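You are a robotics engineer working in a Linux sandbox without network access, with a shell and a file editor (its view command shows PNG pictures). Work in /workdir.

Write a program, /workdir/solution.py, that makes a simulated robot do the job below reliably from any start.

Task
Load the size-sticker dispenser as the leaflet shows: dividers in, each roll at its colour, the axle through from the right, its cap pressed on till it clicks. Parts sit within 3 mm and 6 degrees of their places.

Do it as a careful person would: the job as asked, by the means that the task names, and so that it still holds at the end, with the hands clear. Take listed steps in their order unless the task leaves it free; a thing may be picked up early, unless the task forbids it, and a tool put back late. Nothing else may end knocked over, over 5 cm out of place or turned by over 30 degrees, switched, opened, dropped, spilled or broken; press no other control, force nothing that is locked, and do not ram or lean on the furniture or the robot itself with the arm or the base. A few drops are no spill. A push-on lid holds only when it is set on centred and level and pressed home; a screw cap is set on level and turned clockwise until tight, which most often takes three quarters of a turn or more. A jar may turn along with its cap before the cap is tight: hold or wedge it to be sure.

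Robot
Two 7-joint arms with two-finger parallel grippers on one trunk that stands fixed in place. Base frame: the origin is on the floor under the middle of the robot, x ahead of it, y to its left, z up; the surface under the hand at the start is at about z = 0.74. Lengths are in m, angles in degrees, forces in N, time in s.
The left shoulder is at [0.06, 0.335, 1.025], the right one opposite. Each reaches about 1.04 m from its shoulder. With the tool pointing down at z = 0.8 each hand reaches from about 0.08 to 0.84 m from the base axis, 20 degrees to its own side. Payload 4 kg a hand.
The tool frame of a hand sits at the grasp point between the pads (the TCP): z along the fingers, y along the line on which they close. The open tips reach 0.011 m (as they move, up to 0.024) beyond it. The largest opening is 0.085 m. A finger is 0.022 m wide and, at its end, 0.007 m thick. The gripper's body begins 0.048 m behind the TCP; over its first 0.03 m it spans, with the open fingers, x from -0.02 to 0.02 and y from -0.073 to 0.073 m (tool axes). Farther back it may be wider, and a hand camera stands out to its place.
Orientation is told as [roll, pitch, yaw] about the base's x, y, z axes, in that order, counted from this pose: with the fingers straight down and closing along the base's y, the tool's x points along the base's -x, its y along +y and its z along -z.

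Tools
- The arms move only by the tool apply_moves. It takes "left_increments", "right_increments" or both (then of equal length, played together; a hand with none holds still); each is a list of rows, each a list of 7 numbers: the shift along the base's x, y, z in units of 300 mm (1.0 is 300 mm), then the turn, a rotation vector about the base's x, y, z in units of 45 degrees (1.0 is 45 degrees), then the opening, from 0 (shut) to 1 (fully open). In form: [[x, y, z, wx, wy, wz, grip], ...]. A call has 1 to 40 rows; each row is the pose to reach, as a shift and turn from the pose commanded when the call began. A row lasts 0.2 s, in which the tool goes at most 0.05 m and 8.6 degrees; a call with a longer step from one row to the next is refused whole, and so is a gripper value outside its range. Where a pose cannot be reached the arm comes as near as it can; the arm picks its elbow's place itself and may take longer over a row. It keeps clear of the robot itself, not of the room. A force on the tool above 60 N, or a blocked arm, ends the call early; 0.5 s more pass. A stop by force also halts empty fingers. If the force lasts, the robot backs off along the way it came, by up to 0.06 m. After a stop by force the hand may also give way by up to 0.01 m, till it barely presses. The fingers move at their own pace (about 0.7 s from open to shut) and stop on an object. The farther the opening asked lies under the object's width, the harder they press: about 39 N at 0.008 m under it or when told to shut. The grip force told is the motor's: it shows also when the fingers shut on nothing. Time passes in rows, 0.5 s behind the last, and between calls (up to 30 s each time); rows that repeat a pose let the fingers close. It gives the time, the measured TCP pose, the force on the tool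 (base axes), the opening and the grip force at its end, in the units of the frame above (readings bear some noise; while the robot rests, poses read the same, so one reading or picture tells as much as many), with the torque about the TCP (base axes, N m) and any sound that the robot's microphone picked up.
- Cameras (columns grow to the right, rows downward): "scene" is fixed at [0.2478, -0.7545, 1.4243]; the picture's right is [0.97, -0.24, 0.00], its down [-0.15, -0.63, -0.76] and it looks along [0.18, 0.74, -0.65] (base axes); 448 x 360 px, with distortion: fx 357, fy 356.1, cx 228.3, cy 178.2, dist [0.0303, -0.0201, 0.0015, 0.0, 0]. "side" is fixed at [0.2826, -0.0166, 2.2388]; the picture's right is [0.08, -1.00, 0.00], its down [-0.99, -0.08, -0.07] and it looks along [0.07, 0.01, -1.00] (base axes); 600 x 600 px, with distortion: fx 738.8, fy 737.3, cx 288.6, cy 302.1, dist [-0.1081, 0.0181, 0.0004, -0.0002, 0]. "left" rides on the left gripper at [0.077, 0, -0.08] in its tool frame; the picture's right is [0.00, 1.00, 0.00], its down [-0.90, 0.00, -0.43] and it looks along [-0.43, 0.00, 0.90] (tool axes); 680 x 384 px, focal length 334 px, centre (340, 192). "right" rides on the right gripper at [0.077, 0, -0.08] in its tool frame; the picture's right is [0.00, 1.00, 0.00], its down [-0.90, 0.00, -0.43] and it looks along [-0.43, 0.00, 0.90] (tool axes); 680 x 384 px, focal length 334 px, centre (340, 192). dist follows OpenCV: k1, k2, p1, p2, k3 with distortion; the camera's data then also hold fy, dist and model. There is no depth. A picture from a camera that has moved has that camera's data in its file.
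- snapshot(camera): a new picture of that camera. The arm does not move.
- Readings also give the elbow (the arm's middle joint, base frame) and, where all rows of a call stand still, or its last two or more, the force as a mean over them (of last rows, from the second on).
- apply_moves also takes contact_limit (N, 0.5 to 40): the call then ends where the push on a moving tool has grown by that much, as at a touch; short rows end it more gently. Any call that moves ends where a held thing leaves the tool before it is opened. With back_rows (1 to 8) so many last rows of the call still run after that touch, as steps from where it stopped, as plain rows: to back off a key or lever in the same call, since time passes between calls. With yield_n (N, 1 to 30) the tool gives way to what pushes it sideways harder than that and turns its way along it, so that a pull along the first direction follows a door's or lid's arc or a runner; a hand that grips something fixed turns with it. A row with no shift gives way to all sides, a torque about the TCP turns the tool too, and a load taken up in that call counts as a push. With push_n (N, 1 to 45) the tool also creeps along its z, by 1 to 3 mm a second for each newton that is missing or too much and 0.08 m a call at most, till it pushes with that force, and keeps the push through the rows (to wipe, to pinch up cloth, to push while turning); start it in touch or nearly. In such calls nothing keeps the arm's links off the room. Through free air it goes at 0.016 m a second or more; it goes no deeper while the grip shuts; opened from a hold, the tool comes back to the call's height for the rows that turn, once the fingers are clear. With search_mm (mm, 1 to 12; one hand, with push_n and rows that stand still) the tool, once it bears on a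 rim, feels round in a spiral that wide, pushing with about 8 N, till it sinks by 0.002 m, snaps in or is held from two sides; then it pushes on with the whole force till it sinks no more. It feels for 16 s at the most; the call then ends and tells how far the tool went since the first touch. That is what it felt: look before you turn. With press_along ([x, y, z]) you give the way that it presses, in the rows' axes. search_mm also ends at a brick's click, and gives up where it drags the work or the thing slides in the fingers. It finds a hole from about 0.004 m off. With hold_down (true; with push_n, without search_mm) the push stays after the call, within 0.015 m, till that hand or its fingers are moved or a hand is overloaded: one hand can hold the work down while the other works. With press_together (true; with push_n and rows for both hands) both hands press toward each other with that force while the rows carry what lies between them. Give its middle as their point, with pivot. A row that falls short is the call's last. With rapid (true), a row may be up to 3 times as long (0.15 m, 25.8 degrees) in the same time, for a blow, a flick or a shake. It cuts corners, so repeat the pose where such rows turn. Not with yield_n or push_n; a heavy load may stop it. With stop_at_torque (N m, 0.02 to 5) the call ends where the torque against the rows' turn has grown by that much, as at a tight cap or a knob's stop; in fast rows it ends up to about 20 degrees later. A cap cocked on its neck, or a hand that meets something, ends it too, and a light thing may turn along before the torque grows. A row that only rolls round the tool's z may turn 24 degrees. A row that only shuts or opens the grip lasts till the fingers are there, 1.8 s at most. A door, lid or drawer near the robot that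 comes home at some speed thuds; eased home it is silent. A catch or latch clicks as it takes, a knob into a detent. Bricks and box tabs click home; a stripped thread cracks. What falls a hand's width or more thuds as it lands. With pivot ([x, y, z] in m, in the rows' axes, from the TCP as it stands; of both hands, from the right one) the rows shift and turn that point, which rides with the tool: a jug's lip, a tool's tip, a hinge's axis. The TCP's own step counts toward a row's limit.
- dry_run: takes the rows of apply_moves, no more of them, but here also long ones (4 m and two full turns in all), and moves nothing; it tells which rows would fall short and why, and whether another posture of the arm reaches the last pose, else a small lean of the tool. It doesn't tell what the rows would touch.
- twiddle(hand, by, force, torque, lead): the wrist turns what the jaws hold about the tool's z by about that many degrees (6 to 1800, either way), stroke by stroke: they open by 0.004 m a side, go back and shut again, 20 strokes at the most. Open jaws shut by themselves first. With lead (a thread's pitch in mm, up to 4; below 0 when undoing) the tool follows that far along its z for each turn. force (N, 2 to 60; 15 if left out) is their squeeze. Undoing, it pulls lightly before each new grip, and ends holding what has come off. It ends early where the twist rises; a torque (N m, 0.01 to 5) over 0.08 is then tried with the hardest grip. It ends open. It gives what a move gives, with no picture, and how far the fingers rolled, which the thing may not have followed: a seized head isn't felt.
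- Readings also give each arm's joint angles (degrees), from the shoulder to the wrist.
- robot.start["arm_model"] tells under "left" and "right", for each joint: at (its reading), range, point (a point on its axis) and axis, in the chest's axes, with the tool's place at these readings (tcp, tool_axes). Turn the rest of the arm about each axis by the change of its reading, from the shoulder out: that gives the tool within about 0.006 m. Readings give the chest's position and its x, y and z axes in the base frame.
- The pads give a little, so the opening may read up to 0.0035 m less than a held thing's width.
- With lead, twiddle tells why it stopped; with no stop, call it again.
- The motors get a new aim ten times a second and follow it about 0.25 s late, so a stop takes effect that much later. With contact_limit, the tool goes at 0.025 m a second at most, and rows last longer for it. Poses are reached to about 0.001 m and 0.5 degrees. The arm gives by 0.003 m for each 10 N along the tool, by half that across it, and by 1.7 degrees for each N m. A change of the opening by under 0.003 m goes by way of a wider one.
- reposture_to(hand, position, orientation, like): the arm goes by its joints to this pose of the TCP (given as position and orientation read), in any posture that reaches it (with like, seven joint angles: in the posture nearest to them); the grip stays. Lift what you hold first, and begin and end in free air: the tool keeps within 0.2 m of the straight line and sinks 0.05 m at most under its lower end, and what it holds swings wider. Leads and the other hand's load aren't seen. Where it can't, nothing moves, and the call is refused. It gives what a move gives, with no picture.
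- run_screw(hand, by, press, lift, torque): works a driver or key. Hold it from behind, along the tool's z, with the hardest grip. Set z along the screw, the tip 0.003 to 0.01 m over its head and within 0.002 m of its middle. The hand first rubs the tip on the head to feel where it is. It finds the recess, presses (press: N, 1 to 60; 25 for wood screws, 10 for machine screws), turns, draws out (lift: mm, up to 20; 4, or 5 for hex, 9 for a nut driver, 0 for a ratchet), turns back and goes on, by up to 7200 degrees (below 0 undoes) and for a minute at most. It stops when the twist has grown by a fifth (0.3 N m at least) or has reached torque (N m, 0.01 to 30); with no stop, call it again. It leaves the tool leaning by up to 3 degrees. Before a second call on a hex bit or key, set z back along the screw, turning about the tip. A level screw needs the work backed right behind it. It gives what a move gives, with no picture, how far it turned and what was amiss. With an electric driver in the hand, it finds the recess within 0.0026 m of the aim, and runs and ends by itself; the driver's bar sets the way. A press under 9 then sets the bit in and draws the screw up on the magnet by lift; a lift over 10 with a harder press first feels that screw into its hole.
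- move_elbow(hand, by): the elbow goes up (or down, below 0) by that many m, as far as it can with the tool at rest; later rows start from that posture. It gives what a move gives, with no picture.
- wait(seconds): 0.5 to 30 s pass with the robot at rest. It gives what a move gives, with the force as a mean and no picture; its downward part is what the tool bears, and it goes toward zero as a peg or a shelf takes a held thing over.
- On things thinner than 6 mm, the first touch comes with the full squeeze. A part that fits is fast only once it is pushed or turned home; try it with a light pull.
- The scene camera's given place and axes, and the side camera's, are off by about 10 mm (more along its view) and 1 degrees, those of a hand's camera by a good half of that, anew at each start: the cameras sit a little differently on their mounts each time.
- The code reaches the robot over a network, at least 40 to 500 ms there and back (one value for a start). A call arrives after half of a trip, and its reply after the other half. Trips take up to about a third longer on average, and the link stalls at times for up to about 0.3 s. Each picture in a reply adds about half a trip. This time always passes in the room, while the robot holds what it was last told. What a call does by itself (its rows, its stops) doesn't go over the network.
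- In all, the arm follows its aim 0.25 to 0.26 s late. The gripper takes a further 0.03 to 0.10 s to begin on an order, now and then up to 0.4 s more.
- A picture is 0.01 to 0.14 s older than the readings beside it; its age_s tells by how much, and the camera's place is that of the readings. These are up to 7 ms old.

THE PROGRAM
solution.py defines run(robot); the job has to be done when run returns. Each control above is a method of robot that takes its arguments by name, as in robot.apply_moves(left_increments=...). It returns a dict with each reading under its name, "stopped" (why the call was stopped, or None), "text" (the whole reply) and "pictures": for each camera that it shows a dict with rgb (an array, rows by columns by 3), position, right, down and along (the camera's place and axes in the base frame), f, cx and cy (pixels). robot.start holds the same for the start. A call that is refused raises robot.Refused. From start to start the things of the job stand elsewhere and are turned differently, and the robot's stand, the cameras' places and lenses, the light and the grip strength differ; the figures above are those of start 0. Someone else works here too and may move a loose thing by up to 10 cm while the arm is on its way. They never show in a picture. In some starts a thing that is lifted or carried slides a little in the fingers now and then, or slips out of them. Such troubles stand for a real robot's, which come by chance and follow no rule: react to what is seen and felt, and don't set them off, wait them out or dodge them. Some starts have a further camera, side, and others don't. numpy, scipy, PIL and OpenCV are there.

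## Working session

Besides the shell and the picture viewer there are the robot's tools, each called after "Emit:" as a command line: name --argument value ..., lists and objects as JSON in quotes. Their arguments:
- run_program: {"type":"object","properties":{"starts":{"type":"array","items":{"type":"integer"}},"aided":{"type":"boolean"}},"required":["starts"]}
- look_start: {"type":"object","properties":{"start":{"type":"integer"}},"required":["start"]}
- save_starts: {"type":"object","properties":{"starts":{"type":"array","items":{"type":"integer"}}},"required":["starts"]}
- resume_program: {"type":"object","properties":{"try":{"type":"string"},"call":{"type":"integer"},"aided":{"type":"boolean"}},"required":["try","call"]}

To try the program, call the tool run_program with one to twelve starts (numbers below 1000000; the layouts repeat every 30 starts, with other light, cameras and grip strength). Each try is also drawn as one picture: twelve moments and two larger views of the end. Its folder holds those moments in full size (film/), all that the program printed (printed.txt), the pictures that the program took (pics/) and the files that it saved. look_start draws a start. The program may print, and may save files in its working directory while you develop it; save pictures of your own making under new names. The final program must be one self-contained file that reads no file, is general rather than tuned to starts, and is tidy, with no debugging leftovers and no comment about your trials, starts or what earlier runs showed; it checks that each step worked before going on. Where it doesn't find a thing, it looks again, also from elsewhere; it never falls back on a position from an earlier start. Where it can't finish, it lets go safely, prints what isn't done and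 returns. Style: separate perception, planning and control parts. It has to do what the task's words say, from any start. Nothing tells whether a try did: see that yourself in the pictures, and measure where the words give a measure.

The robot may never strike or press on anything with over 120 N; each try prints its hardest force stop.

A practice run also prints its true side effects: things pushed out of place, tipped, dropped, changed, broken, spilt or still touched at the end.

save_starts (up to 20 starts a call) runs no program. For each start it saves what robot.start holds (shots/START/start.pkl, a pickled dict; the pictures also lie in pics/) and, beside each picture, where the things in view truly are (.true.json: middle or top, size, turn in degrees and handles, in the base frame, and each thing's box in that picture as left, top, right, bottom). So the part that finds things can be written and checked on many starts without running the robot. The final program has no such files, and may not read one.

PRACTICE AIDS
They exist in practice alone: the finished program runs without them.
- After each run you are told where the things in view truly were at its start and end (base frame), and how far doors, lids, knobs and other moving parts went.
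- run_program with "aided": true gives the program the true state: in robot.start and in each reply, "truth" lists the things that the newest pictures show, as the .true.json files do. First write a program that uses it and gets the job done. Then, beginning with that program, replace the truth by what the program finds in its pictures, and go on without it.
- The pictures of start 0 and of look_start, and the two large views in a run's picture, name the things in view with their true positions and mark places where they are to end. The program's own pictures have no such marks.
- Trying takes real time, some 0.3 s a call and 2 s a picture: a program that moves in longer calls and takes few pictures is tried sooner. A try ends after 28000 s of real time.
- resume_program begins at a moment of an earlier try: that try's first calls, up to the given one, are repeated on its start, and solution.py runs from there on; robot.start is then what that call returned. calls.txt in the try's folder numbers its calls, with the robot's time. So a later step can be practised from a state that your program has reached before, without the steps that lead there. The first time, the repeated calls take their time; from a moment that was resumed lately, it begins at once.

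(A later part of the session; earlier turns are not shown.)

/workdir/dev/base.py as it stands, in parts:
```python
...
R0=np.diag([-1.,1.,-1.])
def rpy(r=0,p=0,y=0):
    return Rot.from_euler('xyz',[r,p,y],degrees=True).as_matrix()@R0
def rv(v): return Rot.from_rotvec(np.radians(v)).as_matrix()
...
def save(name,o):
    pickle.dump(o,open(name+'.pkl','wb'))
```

View /workdir/tmp/a.png

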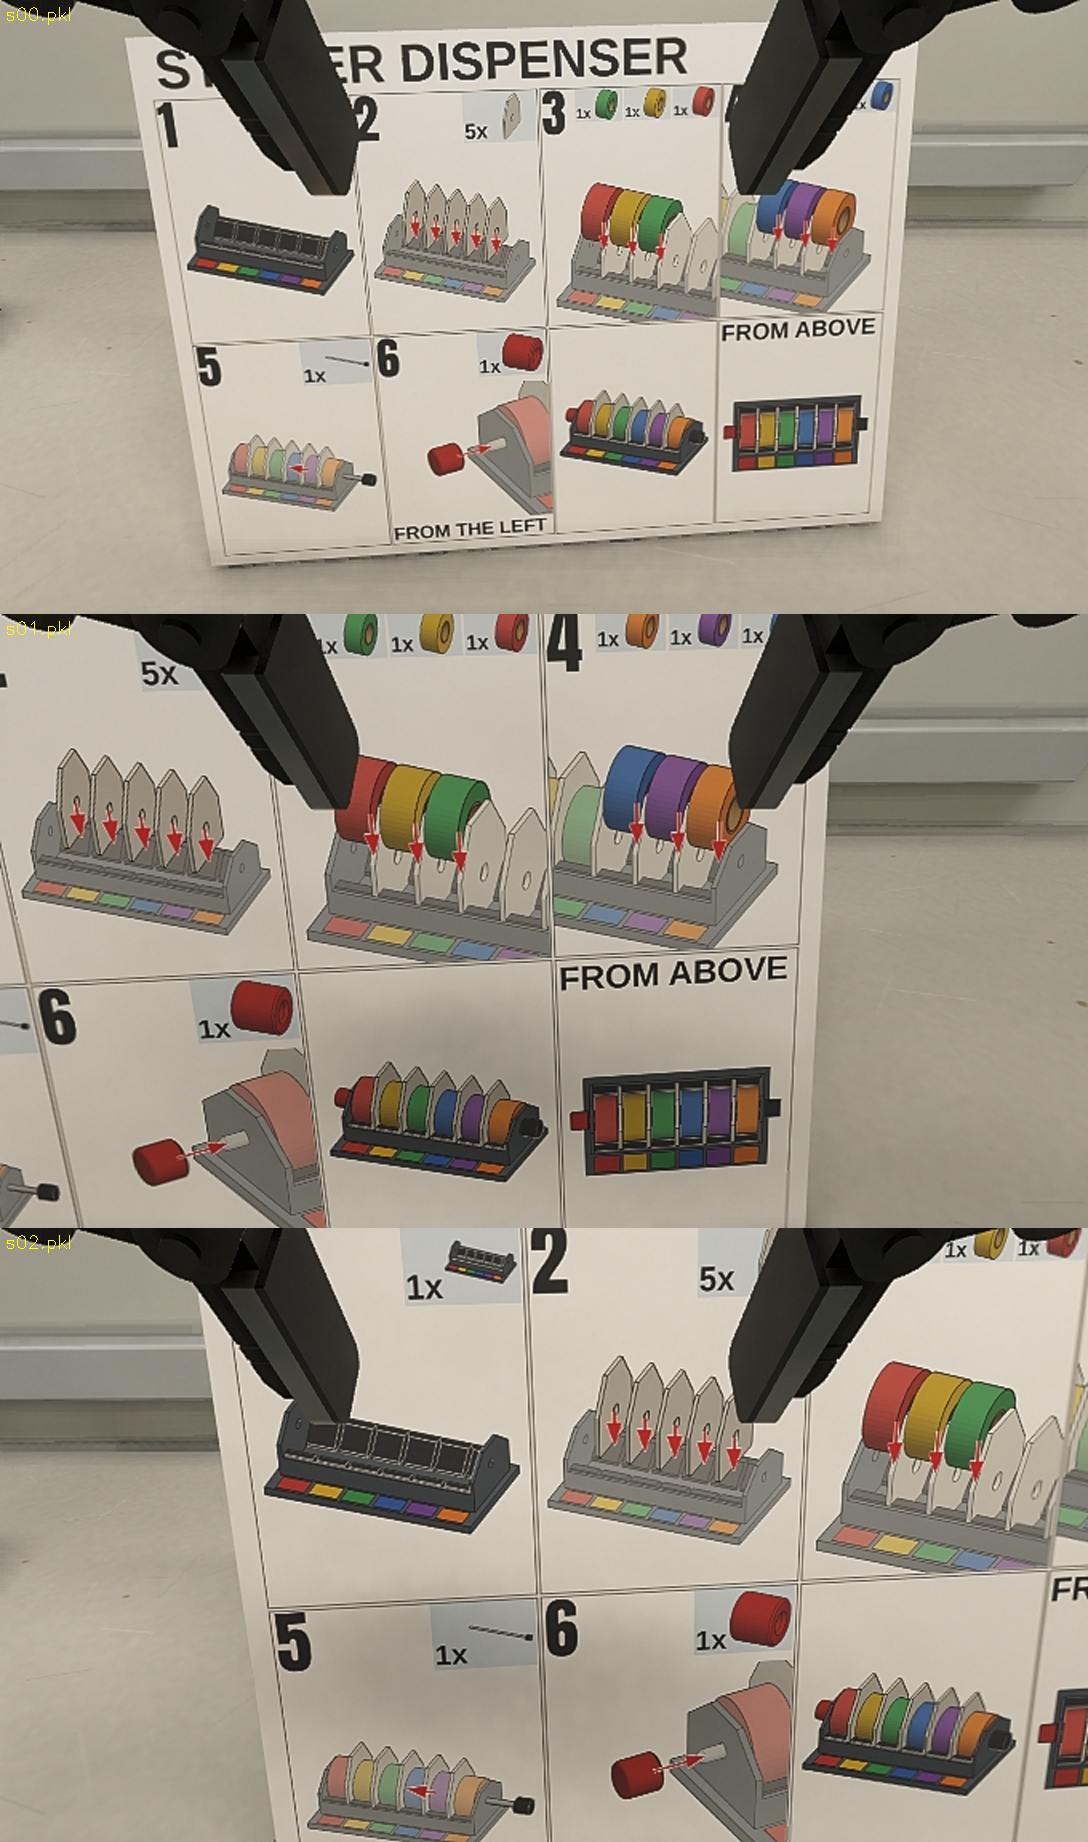

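View /workdir/tmp/b.png

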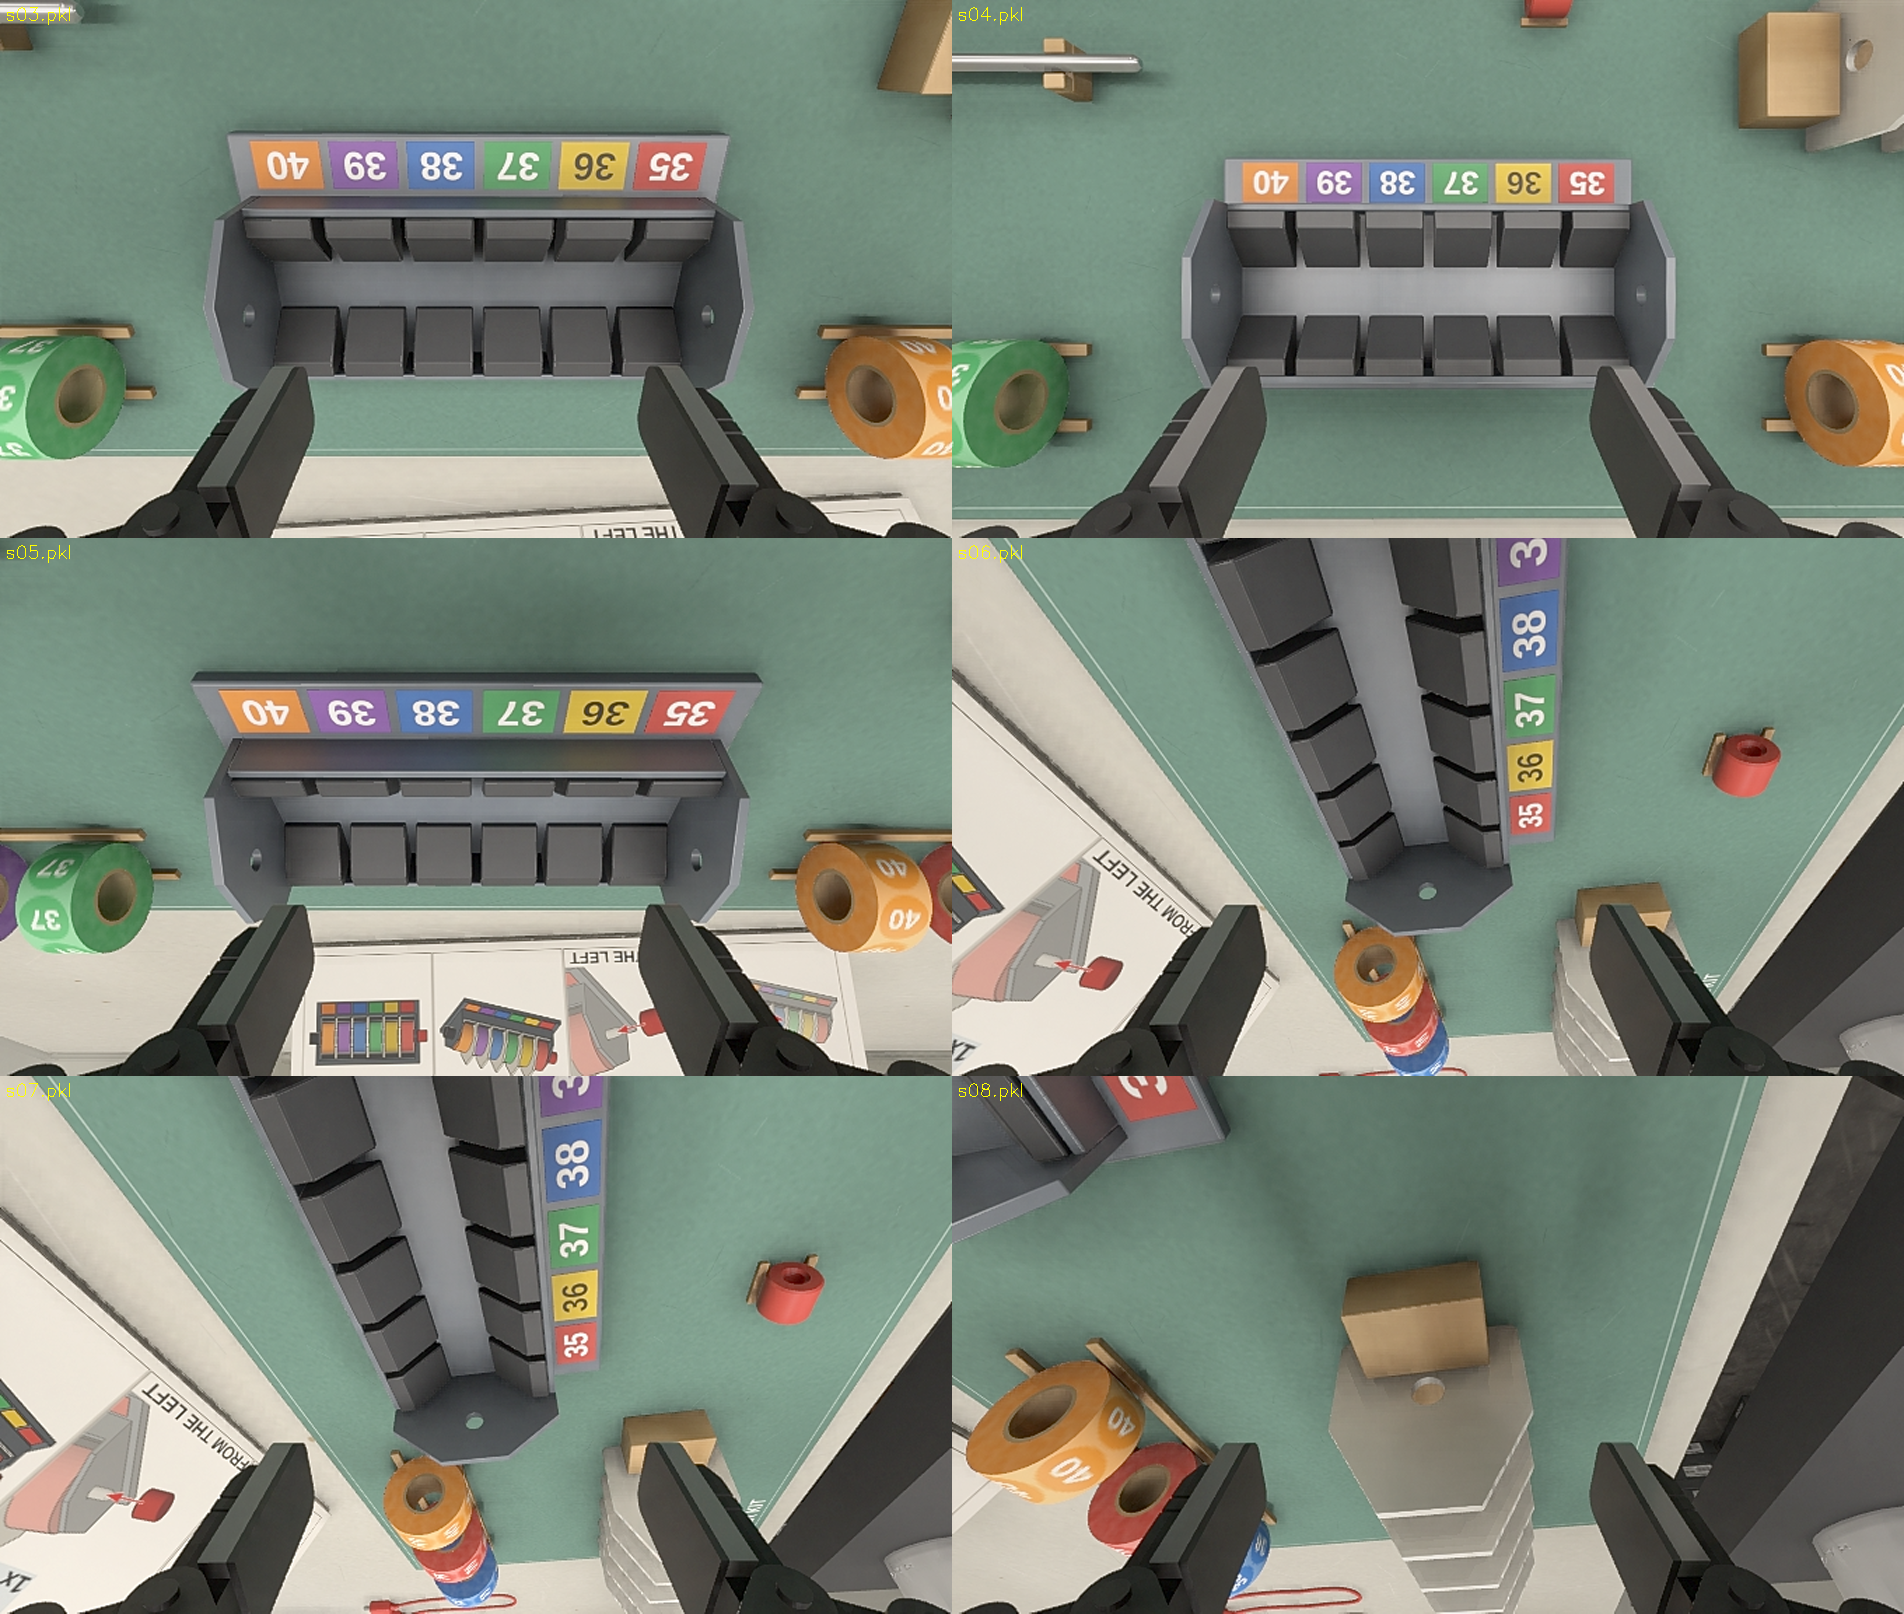

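View /workdir/tmp/c.png

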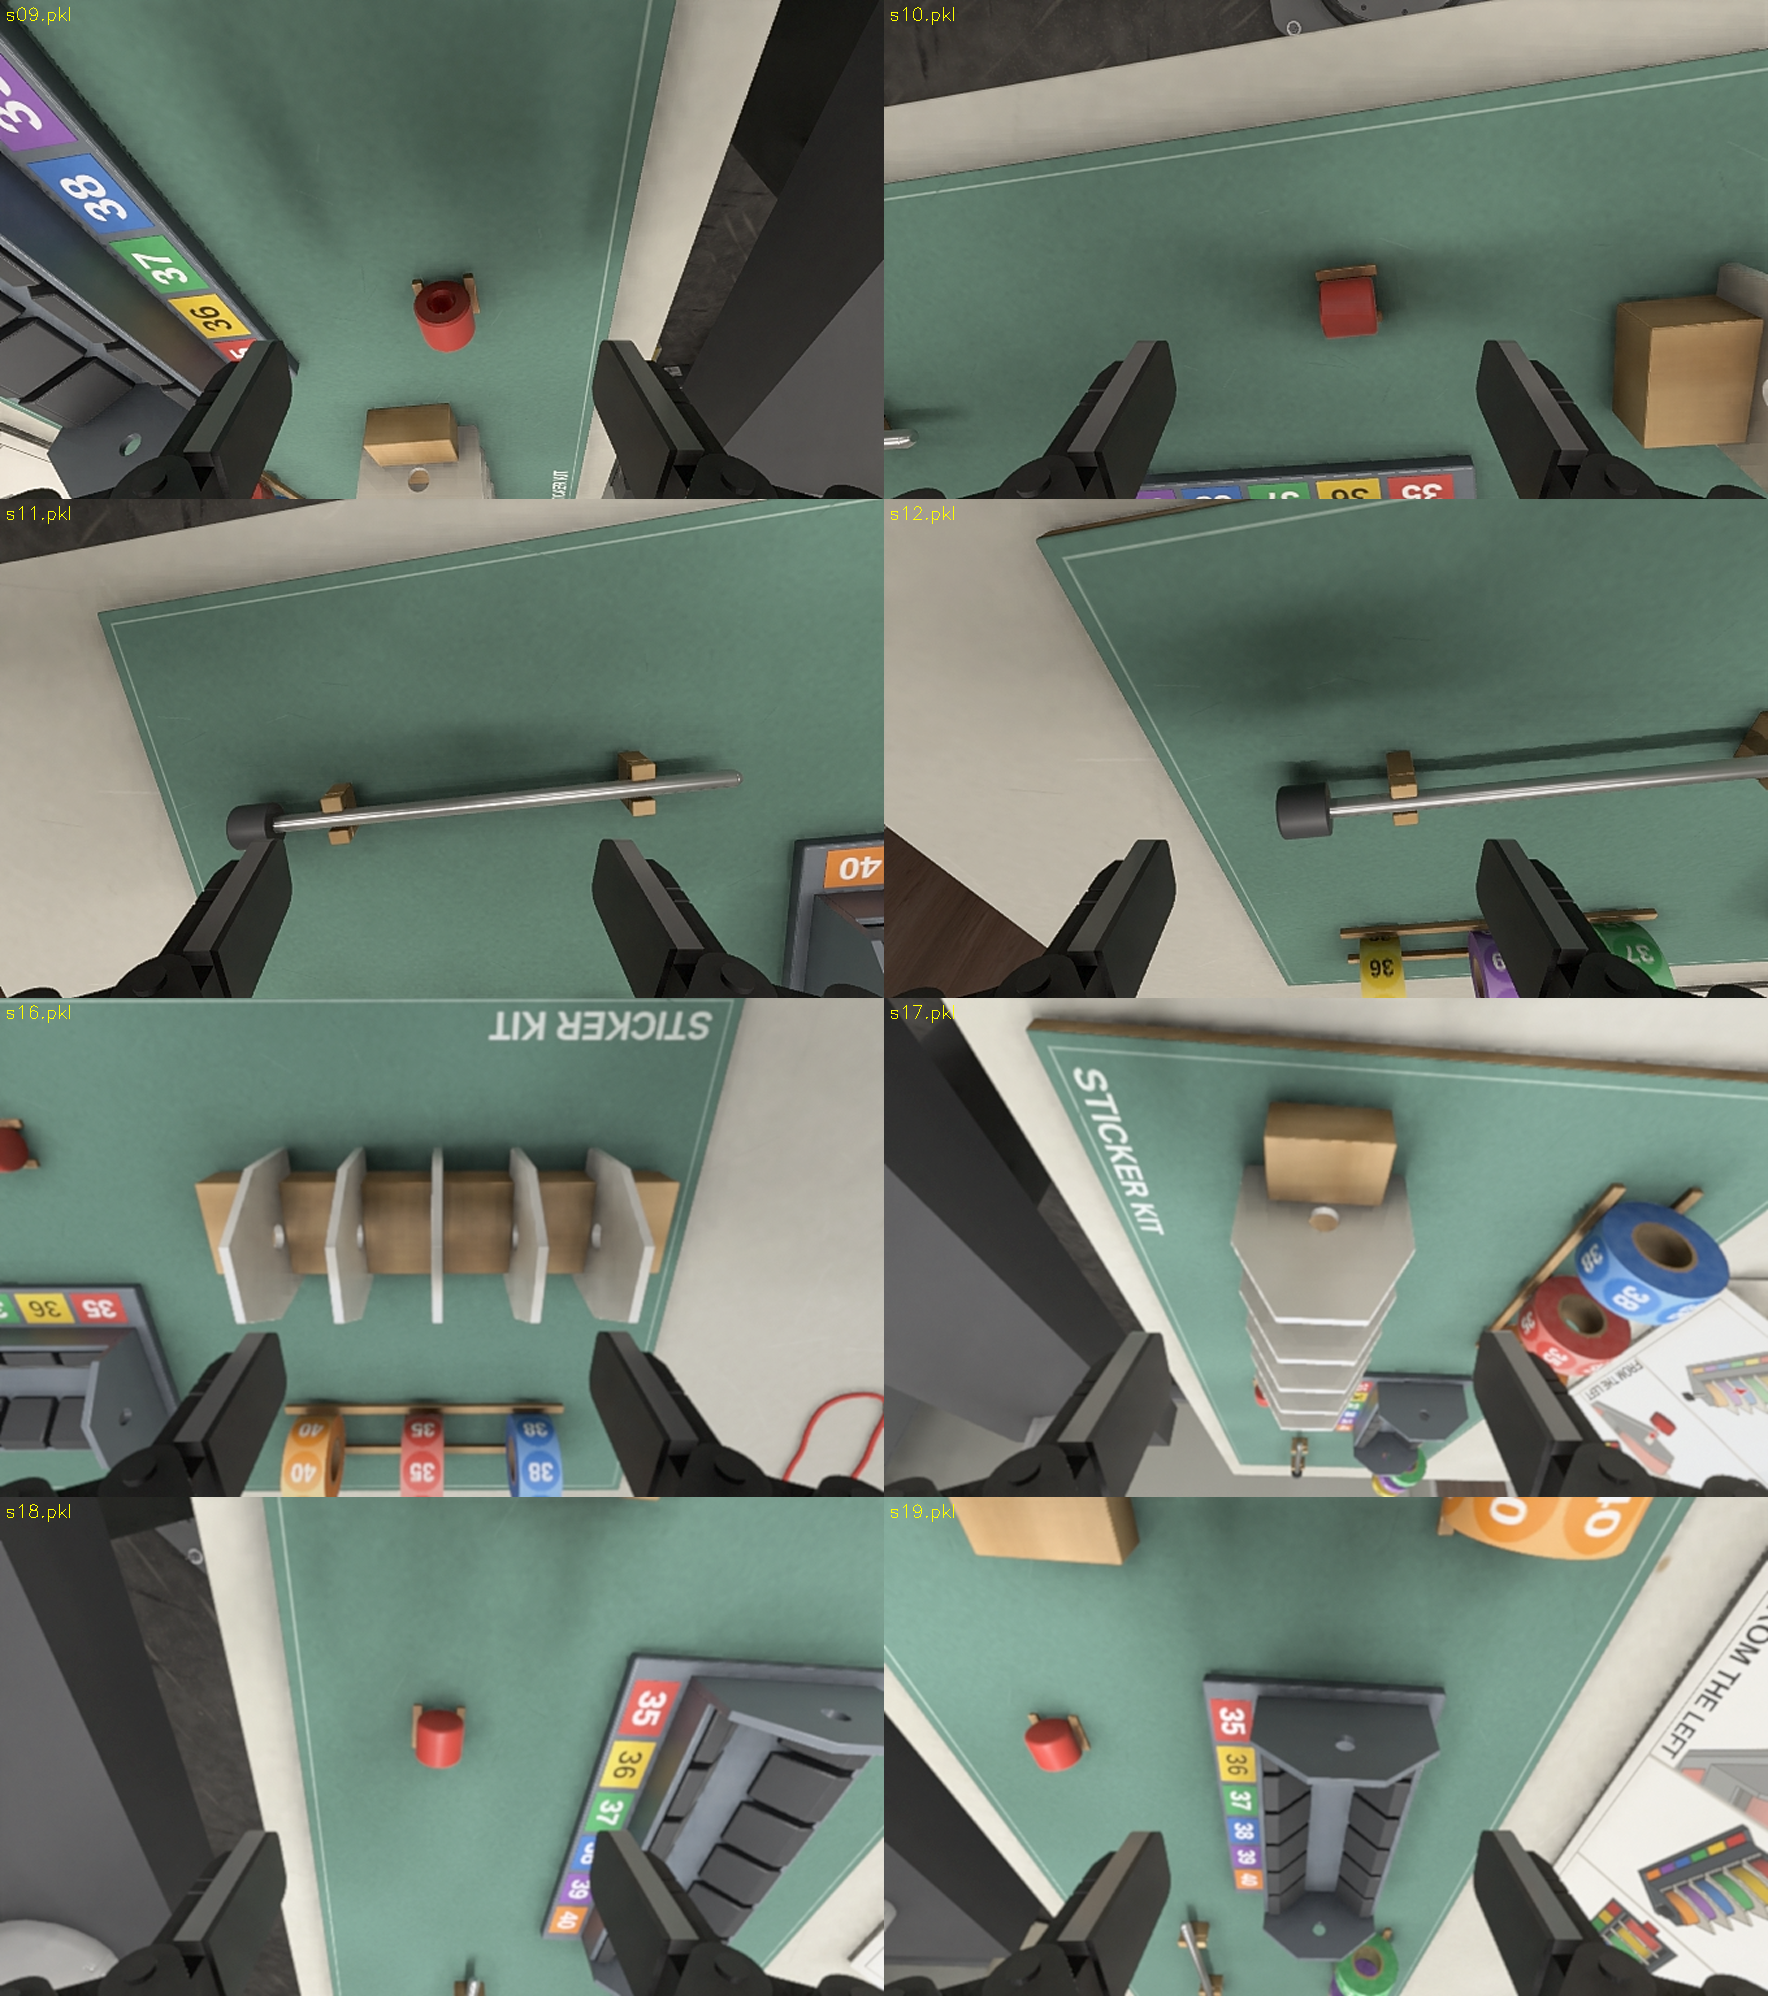

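```bash
cd /workdir; python3 -c "
import sys; sys.path.insert(0,'dev')
from base import *
np.set_printoptions(precision=4,suppress=True,linewidth=200)
for i in range(20):
    o=pickle.load(open('runs/003_start5/s%02d.pkl'%i,'rb'))
    c,p=list(o['pictures'].items())[0]
    P=np.array(o[c+'_position']);R=rpy(*o[c+'_orientation'])
    print(i,c,R.T@(p['position']-P),R.T@p['right'],R.T@p['along'],p['f'],p['age_s'],np.round(o[c+'_joint angles']))
for s in range(0,30,2):
    o=pickle.load(open(f'shots/{s}/start.pkl','rb'))
    for c in ('left','right'):
        p=o['pictures'][c]
        P=np.array(o[c+'_position']);R=rpy(*o[c+'_orientation'])
        print(s,c,R.T@(p['position']-P),p['f'],p['cx'],p['cy'],p.get('dist'),p['rgb'].shape,end=' | ')
    print(o['pictures']['scene']['position'],o['pictures']['scene']['rgb'].shape)
"
```

```text
0 right [ 0.0771  0.0001 -0.0792] [-0.0009  1.      0.0005] [-0.4302 -0.0009  0.9027] 334.5 0.026 [ 21.  27. -14.  81.  24.  54. 136.]
1 right [ 0.0769 -0.0003 -0.079 ] [ 0.0005  1.     -0.0009] [-0.43    0.001   0.9029] 334.5 0.028 [  7.  35. -16.  79.  23.  45. 149.]
2 right [ 0.0774 -0.0002 -0.0791] [-0.0009  1.      0.0003] [-0.4284 -0.0006  0.9036] 334.5 0.052 [ 29.  46. -11.  57.  26.  59. 135.]
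3 right [ 0.0764  0.0001 -0.079 ] [0.     1.     0.0005] [-0.4276 -0.0003  0.9038] 334.5 0.045 [  9.  32. -20. 101.  14.  49. 145.]
4 right [ 0.0768 -0.0002 -0.0791] [-0.0012  1.     -0.0004] [-0.4298 -0.0001  0.903 ] 334.5 0.028 [  7.  52. -21.  63.   7.  90. 155.]
5 right [ 0.0772  0.0003 -0.0794] [-0.0013  1.      0.0003] [-0.4287 -0.0008  0.9035] 334.5 0.026 [ 47.  21.  15. 132.  53.  10.  96.]
6 right [ 0.077   0.0002 -0.0792] [ 0.0005  1.     -0.0006] [-0.4289  0.0009  0.9034] 334.5 0.042 [ -17.  105. -136.  110.   93.  117.  176.]
7 right [ 0.0773 -0.     -0.0793] [-0.0008  1.0001 -0.001 ] [-0.4296  0.0006  0.9031] 334.5 0.036 [ -18.  105. -137.  111.   92.  117.  175.]
8 right [ 0.0776 -0.     -0.0792] [-0.0018  1.     -0.0014] [-0.4308  0.0005  0.9024] 334.5 0.048 [  -4.   93. -113.  118.   94.   94.  148.]
9 right [ 0.0771 -0.0001 -0.0791] [ 0.0005  1.     -0.0019] [-0.4293  0.002   0.9032] 334.5 0.024 [ -23.   99. -116.  137.   89.   95.  148.]
10 right [ 0.0764 -0.0005 -0.0793] [ 0.0008  1.     -0.0013] [-0.4295  0.0015  0.9031] 334.5 0.041 [ -6.  81. -98. 111.  70.  95.  64.]
11 right [ 0.0767  0.0002 -0.0793] [-0.0006  1.     -0.0001] [-0.4287 -0.0002  0.9034] 334.5 0.055 [ -58.   73. -100.  118.   65.   98.  109.]
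12 right [ 0.0771 -0.     -0.0794] [-0.0005  0.9999  0.0005] [-0.4283 -0.0007  0.9037] 334.5 0.054 [ -84.   83. -107.  139.   88.   90.  115.]
13 right [ 0.0771  0.0001 -0.0791] [-0.0014  1.      0.0001] [-0.4284 -0.0007  0.9035] 334.5 0.048 [-72.  53. -86. 145.  88.  57.  95.]
14 right [ 0.0772 -0.0002 -0.0792] [-0.0016  1.      0.0017] [-0.4304 -0.0023  0.9027] 334.5 0.028 [-58.  64. -77.  94.  68.  78. 140.]
15 right [ 0.0769 -0.     -0.0793] [-0.0008  1.     -0.0008] [-0.4289  0.0004  0.9034] 334.5 0.044 [ -64.   88. -108.   91.   87.  101.  175.]
16 left [ 0.0761  0.     -0.082 ] [0.0004 1.     0.0016] [-0.4303 -0.0014  0.9027] 334.5 0.031 [  3.  27. -42. 112.  24.  50. 122.]
17 left [ 0.0759  0.0003 -0.0815] [0.     1.     0.0023] [-0.4288 -0.0021  0.9034] 334.5 0.043 [ -32.  112. -145.  128.   76.  118.  175.]
18 left [ 0.0769  0.0006 -0.0817] [-0.0006  0.9999  0.0016] [-0.4314 -0.0018  0.9021] 334.5 0.031 [  15.   84. -107.   99.   86.   98.  151.]
19 left [ 0.0762  0.0006 -0.0818] [-0.0007  0.9999  0.0013] [-0.429  -0.0015  0.9033] 334.5 0.04 [  -2.   89. -113.   92.   90.   94.  175.]
0 left [ 0.0769  0.0006 -0.0815] 334.5 340.0 192.0 None (384, 680, 3) | 0 right [ 0.0769 -0.0002 -0.0792] 334.5 340.0 192.0 None (384, 680, 3) | [ 0.2478 -0.7545  1.4243] (360, 448, 3)
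2 left [ 0.0771 -0.0003 -0.0815] 334.5 340.0 192.0 None (384, 680, 3) | 2 right [ 0.0771  0.     -0.0793] 334.5 340.0 192.0 None (384, 680, 3) | [-0.0909  0.3258  1.4547] (360, 448, 3)
4 left [ 0.0771  0.0001 -0.0811] 334.5 340.0 192.0 None (384, 680, 3) | 4 right [ 0.0769  0.     -0.0793] 334.5 340.0 192.0 None (384, 680, 3) | [ 0.0275 -1.226   1.5441] (360, 448, 3)
6 left [ 0.0769 -0.0003 -0.0815] 334.5 340.0 192.0 None (384, 680, 3) | 6 right [ 0.077  -0.     -0.0795] 334.5 340.0 192.0 None (384, 680, 3) | [ 0.1744 -1.0552  1.6145] (360, 448, 3)
8 left [ 0.0769 -0.0004 -0.0813] 334.5 340.0 192.0 None (384, 680, 3) | 8 right [ 0.077  -0.0001 -0.0794] 334.5 340.0 192.0 None (384, 680, 3) | [0.8078 0.4062 1.5083] (360, 448, 3)
10 left [ 0.0766 -0.0002 -0.0816] 334.5 340.0 192.0 None (384, 680, 3) | 10 right [ 0.0768  0.     -0.0796] 334.5 340.0 192.0 None (384, 680, 3) | [-0.1652  0.5141  1.8026] (360, 448, 3)
12 left [ 0.0773  0.     -0.0818] 334.5 340.0 192.0 None (384, 680, 3) | 12 right [ 0.0769  0.     -0.0793] 334.5 340.0 192.0 None (384, 680, 3) | [-0.0265  0.1709  1.6019] (360, 448, 3)
14 left [ 0.0774  0.0002 -0.0809] 334.5 340.0 192.0 None (384, 680, 3) | 14 right [ 0.0772  0.0001 -0.0795] 334.5 340.0 192.0 None (384, 680, 3) | [ 0.1441 -0.6332  1.5266] (360, 448, 3)
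16 left [ 0.0765  0.0002 -0.0813] 334.5 340.0 192.0 None (384, 680, 3) | 16 right [ 0.0769 -0.0002 -0.0795] 334.5 340.0 192.0 None (384, 680, 3) | [0.6548 0.4353 1.588 ] (360, 448, 3)
18 left [ 0.077   0.0004 -0.0812] 334.5 340.0 192.0 None (384, 680, 3) | 18 right [ 0.0765  0.0001 -0.0783] 334.5 340.0 192.0 None (384, 680, 3) | [ 0.1524 -0.7692  1.4669] (360, 448, 3)
20 left [ 0.0774 -0.0003 -0.0814] 334.5 340.0 192.0 None (384, 680, 3) | 20 right [ 0.0772 -0.0002 -0.0795] 334.5 340.0 192.0 None (384, 680, 3) | [0.7735 0.3483 1.625 ] (360, 448, 3)
22 left [ 0.0767  0.0005 -0.0812] 334.5 340.0 192.0 None (384, 680, 3) | 22 right [ 0.0769 -0.0002 -0.0791] 334.5 340.0 192.0 None (384, 680, 3) | [0.0227 0.4056 1.4954] (360, 448, 3)
24 left [ 0.0771 -0.0008 -0.0812] 334.5 340.0 192.0 None (384, 680, 3) | 24 right [ 0.0772 -0.0001 -0.0794] 334.5 340.0 192.0 None (384, 680, 3) | [ 0.1241 -0.7015  1.5261] (360, 448, 3)
26 left [ 0.0769 -0.0003 -0.0815] 334.5 340.0 192.0 None (384, 680, 3) | 26 right [ 0.0771  0.0002 -0.0794] 334.5 340.0 192.0 None (384, 680, 3) | [-0.0904  0.4847  1.424 ] (360, 448, 3)
28 left [ 0.0764  0.0003 -0.0811] 334.5 340.0 192.0 None (384, 680, 3) | 28 right [ 0.0772 -0.0001 -0.0793] 334.5 340.0 192.0 None (384, 680, 3) | [ 0.2411 -0.7861  1.4016] (360, 448, 3)
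```

```bash
cd /workdir; cat > dev/geo.py <<'EOF'
import sys; sys.path.insert(0,'/workdir/dev')
from base import *
from scipy.optimize import least_squares
from scipy.ndimage import map_coordinates
np.set_printoptions(precision=4,suppress=True,linewidth=200)
class V:
    def __init__(s,pic,cal=np.zeros(6)):
        s.rgb=pic['rgb']; s.p0=np.array(pic['position']); M=np.array([pic['right'],pic['down'],pic['along']]).T
        u,_,vt=np.linalg.svd(M); s.R0=u@vt; s.f=pic['f']; s.c=np.array([pic['cx'],pic['cy']])-0.5; s.cal=cal
    def pose(s,cal=None):
        cal=s.cal if cal is None else cal
        return s.p0+s.R0@cal[:3], s.R0@Rot.from_rotvec(cal[3:6]).as_matrix()
    def proj(s,X,cal=None):
        cal=s.cal if cal is None else cal
        p,R=s.pose(cal); Y=(np.asarray(X)-p)@R
        f=s.f*(1+(cal[6] if len(cal)>6 else 0))
        return s.c+f*Y[...,:2]/Y[...,2:]
    def ray(s,uv):
        p,R=s.pose(); uv=np.asarray(uv,float); f=s.f*(1+(s.cal[6] if len(s.cal)>6 else 0))
        d=np.concatenate([(uv-s.c)/f,np.ones(uv.shape[:-1]+(1,))],-1)@R.T
        return p,d
    def hit(s,uv,ax,val):
        p,d=s.ray(uv); return p+d*((val-p[ax])/d[...,ax])[...,None]
    def ortho(s,o,a,b,ra,rb,res=0.0002,grid=0.01,gamma=0.7):
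        A=np.arange(ra[0],ra[1],res*np.sign(ra[1]-ra[0])); B=np.arange(rb[0],rb[1],res*np.sign(rb[1]-rb[0]))
        X=np.array(o)+A[None,:,None]*np.array(a)+B[:,None,None]*np.array(b)
        uv=s.proj(X).astype(np.float32)
        im=cv2.remap(s.rgb,uv[...,0],uv[...,1],cv2.INTER_CUBIC)[...,::-1]
        im=(255*(im/255.)**gamma).astype(np.uint8).copy()
        if grid:
            for g in np.arange(-1,1,grid):
                if min(ra)<g<max(ra):
                    i=np.argmin(abs(A-g)); im[::6,i]=(0,255,255); cv2.putText(im,'%d'%round(g*1000),(i+2,12),0,0.4,(0,255,255),1)
                if min(rb)<g<max(rb):
                    i=np.argmin(abs(B-g)); im[i,::6]=(0,255,255); cv2.putText(im,'%d'%round(g*1000),(2,i-2),0,0.4,(0,255,255),1)
        return im
def load(f,cal=np.zeros(6),cam=None):
    o=pickle.load(open(f,'rb')); c,p=list(o['pictures'].items())[0]
    if cam: p=o['pictures'][cam]
    v=V(p,cal); v.o=o; return v
EOF
python3 -c "
import sys; sys.path.insert(0,'dev')
from geo import *
ims=[load('runs/003_start5/s%02d.pkl'%i).ortho([0.44,-0.16,0.755],[0,-1,0],[-1,0,0],(-0.115,0.115),(-0.025,0.03)) for i in (3,4,5,6)]
cv2.imwrite('tmp/a.png',np.vstack(ims))
"
```

```text
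(no output)
```

View /workdir/tmp/a.png

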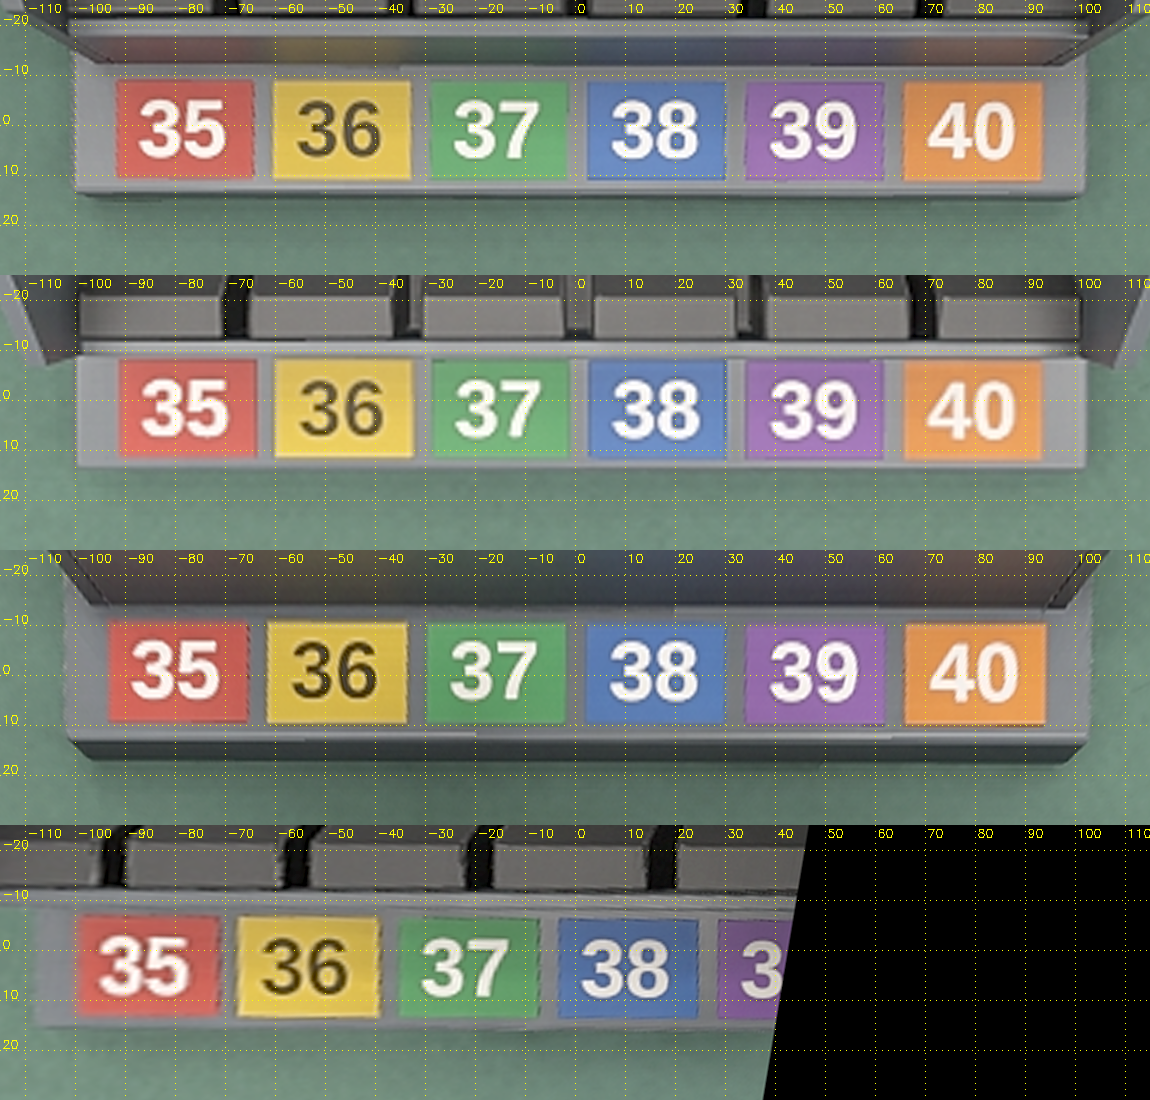

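```bash
cd /workdir; cat >> dev/geo.py <<'EOF'
def profile(img,uv,n,r,step=0.5):
    t=np.arange(-r,r+1e-6,step)
    P=(uv[:,None,:]+t[None,:,None]*n[:,None,:]).astype(np.float32)
    return t,cv2.remap(img,P[...,0],P[...,1],cv2.INTER_LINEAR,borderMode=cv2.BORDER_REPLICATE)
def find_edges(v,X,T,r,minstep=6):
    """X points, T tangents -> measured uv, normals, ok"""
    img=cv2.GaussianBlur(v.rgb.astype(np.float32),(0,0),0.6)
    uv=v.proj(X); t2=v.proj(X+1e-4*T)-uv; t2/=np.linalg.norm(t2,axis=1)[:,None]; n=np.c_[t2[:,1],-t2[:,0]]
    pr=0
    for k in (-1,0,1):
        t,p=profile(img,uv+k*t2,n,r+1); pr=pr+p/3
    g=np.linalg.norm(pr[:,2:]-pr[:,:-2],axis=2); t=t[1:-1]
    i=np.argmax(g*np.exp(-0.5*(t/r)**2),1); ok=(i>0)&(i<len(t)-1); i=np.clip(i,1,len(t)-2); a=np.arange(len(i))
    y0,y1,y2=g[a,i-1],g[a,i],g[a,i+1]; off=t[i]+0.5*np.clip(0.5*(y0-y2)/np.minimum(y0-2*y1+y2,-1e-6),-1,1)
    h,w=img.shape[:2]
    ok&=(y1>minstep)&(uv[:,0]>4)&(uv[:,0]<w-5)&(uv[:,1]>4)&(uv[:,1]<h-5)
    return uv+off[:,None]*n,n,ok
EOF
cat > dev/cal1.py <<'EOF'
from geo import *
def model(q):
    x,y,z,yaw,pitch,w,h=q
    X=[];T=[]
    for k in range(6):
        c=(k-2.5)*pitch
        for s in np.linspace(-0.4,0.4,6):
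            for e in(-1,1):
                X.append([e*h/2,c+s*w,0]);T.append([0,1,0])
                X.append([s*h,c+e*w/2,0]);T.append([1,0,0])
    Rz=rv([0,0,yaw])
    return np.array(X)@Rz.T+[x,y,z],np.array(T,float)@Rz.T
if __name__=='__main__':
  vs=[load('/workdir/runs/003_start5/s%02d.pkl'%i) for i in (3,4,5,6,7,9)]
  q=np.array([0.44,-0.16,0.755,0,0.0315,0.0278,0.02]);cal=np.zeros(7)
  offs=[(-.001,0),(-.002,0),(0,0),(-.0035,0.0065),(-.0035,0.0065),(-.0035,0.0055)]
  for it in range(6):
    obs=[]
    for v,o in zip(vs,offs):
        v.cal=cal
        X,T=model(q)
        if it==0: X=X+[*o,0]
        obs.append(find_edges(v,X,T,2.5))
    def res(z):
        X,_=model(z[:7]); r=[]
        for v,(m,n,ok) in zip(vs,obs): r.append(((v.proj(X,z[7:])-m)*n).sum(1)[ok])
        return np.concatenate(r+[z[7:10]/0.005*0.3,z[10:13]/0.01*0.3,z[13:]/0.01*0.3])
    s=least_squares(res,np.r_[q,cal],loss='soft_l1',f_scale=0.3,x_scale='jac'); q,cal=s.x[:7],s.x[7:]
    print(q*[1e3,1e3,1e3,1,1e3,1e3,1e3],cal*[1e3,1e3,1e3,57.3,57.3,57.3,100],np.median(abs(s.fun)),len(s.fun))
  X,_=model(q)
  for v,(m,n,ok) in zip(vs,obs): r=((v.proj(X,cal)-m)*n).sum(1)[ok]; print(ok.sum(),np.median(abs(r)))
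  np.save('/workdir/tmp/cal5r.npy',cal)
EOF
cd dev; python3 cal1.py
```

```text
[ 434.8601 -159.7272  756.4188    0.1282   31.9707   27.961    20.0528] [-1.165  -1.34   -5.6911  0.3244  0.5377 -0.1085  0.1484] 0.18772294983735607 713
[ 434.9069 -159.8278  756.6351    0.0592   31.9957   28.0068   20.0505] [-1.0828 -0.818  -5.4182  0.4322  0.4815 -0.0725 -0.1074] 0.1875683306309494 748
[ 434.9124 -159.8354  756.6683    0.0627   31.9979   28.0085   20.0457] [-1.1037 -0.7614 -5.4224  0.4421  0.4863 -0.0748 -0.1127] 0.1928746799857441 748
[ 434.9128 -159.8351  756.6732    0.0596   31.9978   28.0063   20.0471] [-1.1016 -0.7608 -5.4326  0.4406  0.4859 -0.0746 -0.1075] 0.19578929670498169 748
[ 434.9087 -159.8354  756.6831    0.0552   31.9977   28.0065   20.0492] [-1.0836 -0.7486 -5.4214  0.4427  0.4807 -0.0738 -0.1175] 0.1978344738840559 748
[ 434.9092 -159.8363  756.6818    0.0562   31.9972   28.0059   20.05  ] [-1.0847 -0.7549 -5.4346  0.441   0.4815 -0.0756 -0.1084] 0.19961335398737506 748
144 0.14184008709088564
144 0.3085583856371008
143 0.18799656658699326
107 0.18252650432965245
106 0.18186584513513715
97 0.24375002639597532
```

```bash
cd /workdir/dev; python3 -c "
from geo import *
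cal=np.load('../tmp/cal5r.npy')
L=lambda i: load('../runs/003_start5/s%02d.pkl'%i,cal)
ims=[L(i).ortho([0.49,-0.16+y,0.749],[1,0,0],[0,0,1],(-0.06,0.06),(0.09,-0.005),gamma=0.5) for i,y in ((6,0.096),(6,0.094),(3,0.094),(7,0.094),(8,0.198),(9,0.051))][:4]
ims.append(L(8).ortho([0.38,0.038,0.749],[1,0,0],[0,0,1],(-0.06,0.06),(0.09,-0.005),gamma=0.9))
ims.append(L(9).ortho([0.34,-0.11,0.749],[1,0,0],[0,0,1],(-0.03,0.03),(0.04,-0.0075),res=0.0001,grid=0.005,gamma=0.6))
cv2.imwrite('../tmp/a.png',np.vstack([np.hstack(ims[:3]),np.hstack(ims[3:])]))
ims=[L(i).ortho([0.49,-0.16,0.749+z],[0,-1,0],[-1,0,0],(-0.115,0.115),(-0.055,0.055),res=0.00015,gamma=0.5) for i,z in ((4,0.03),(3,0.03))]
cv2.imwrite('../tmp/b.png',np.vstack(ims))
"
```

```text
(no output)
```

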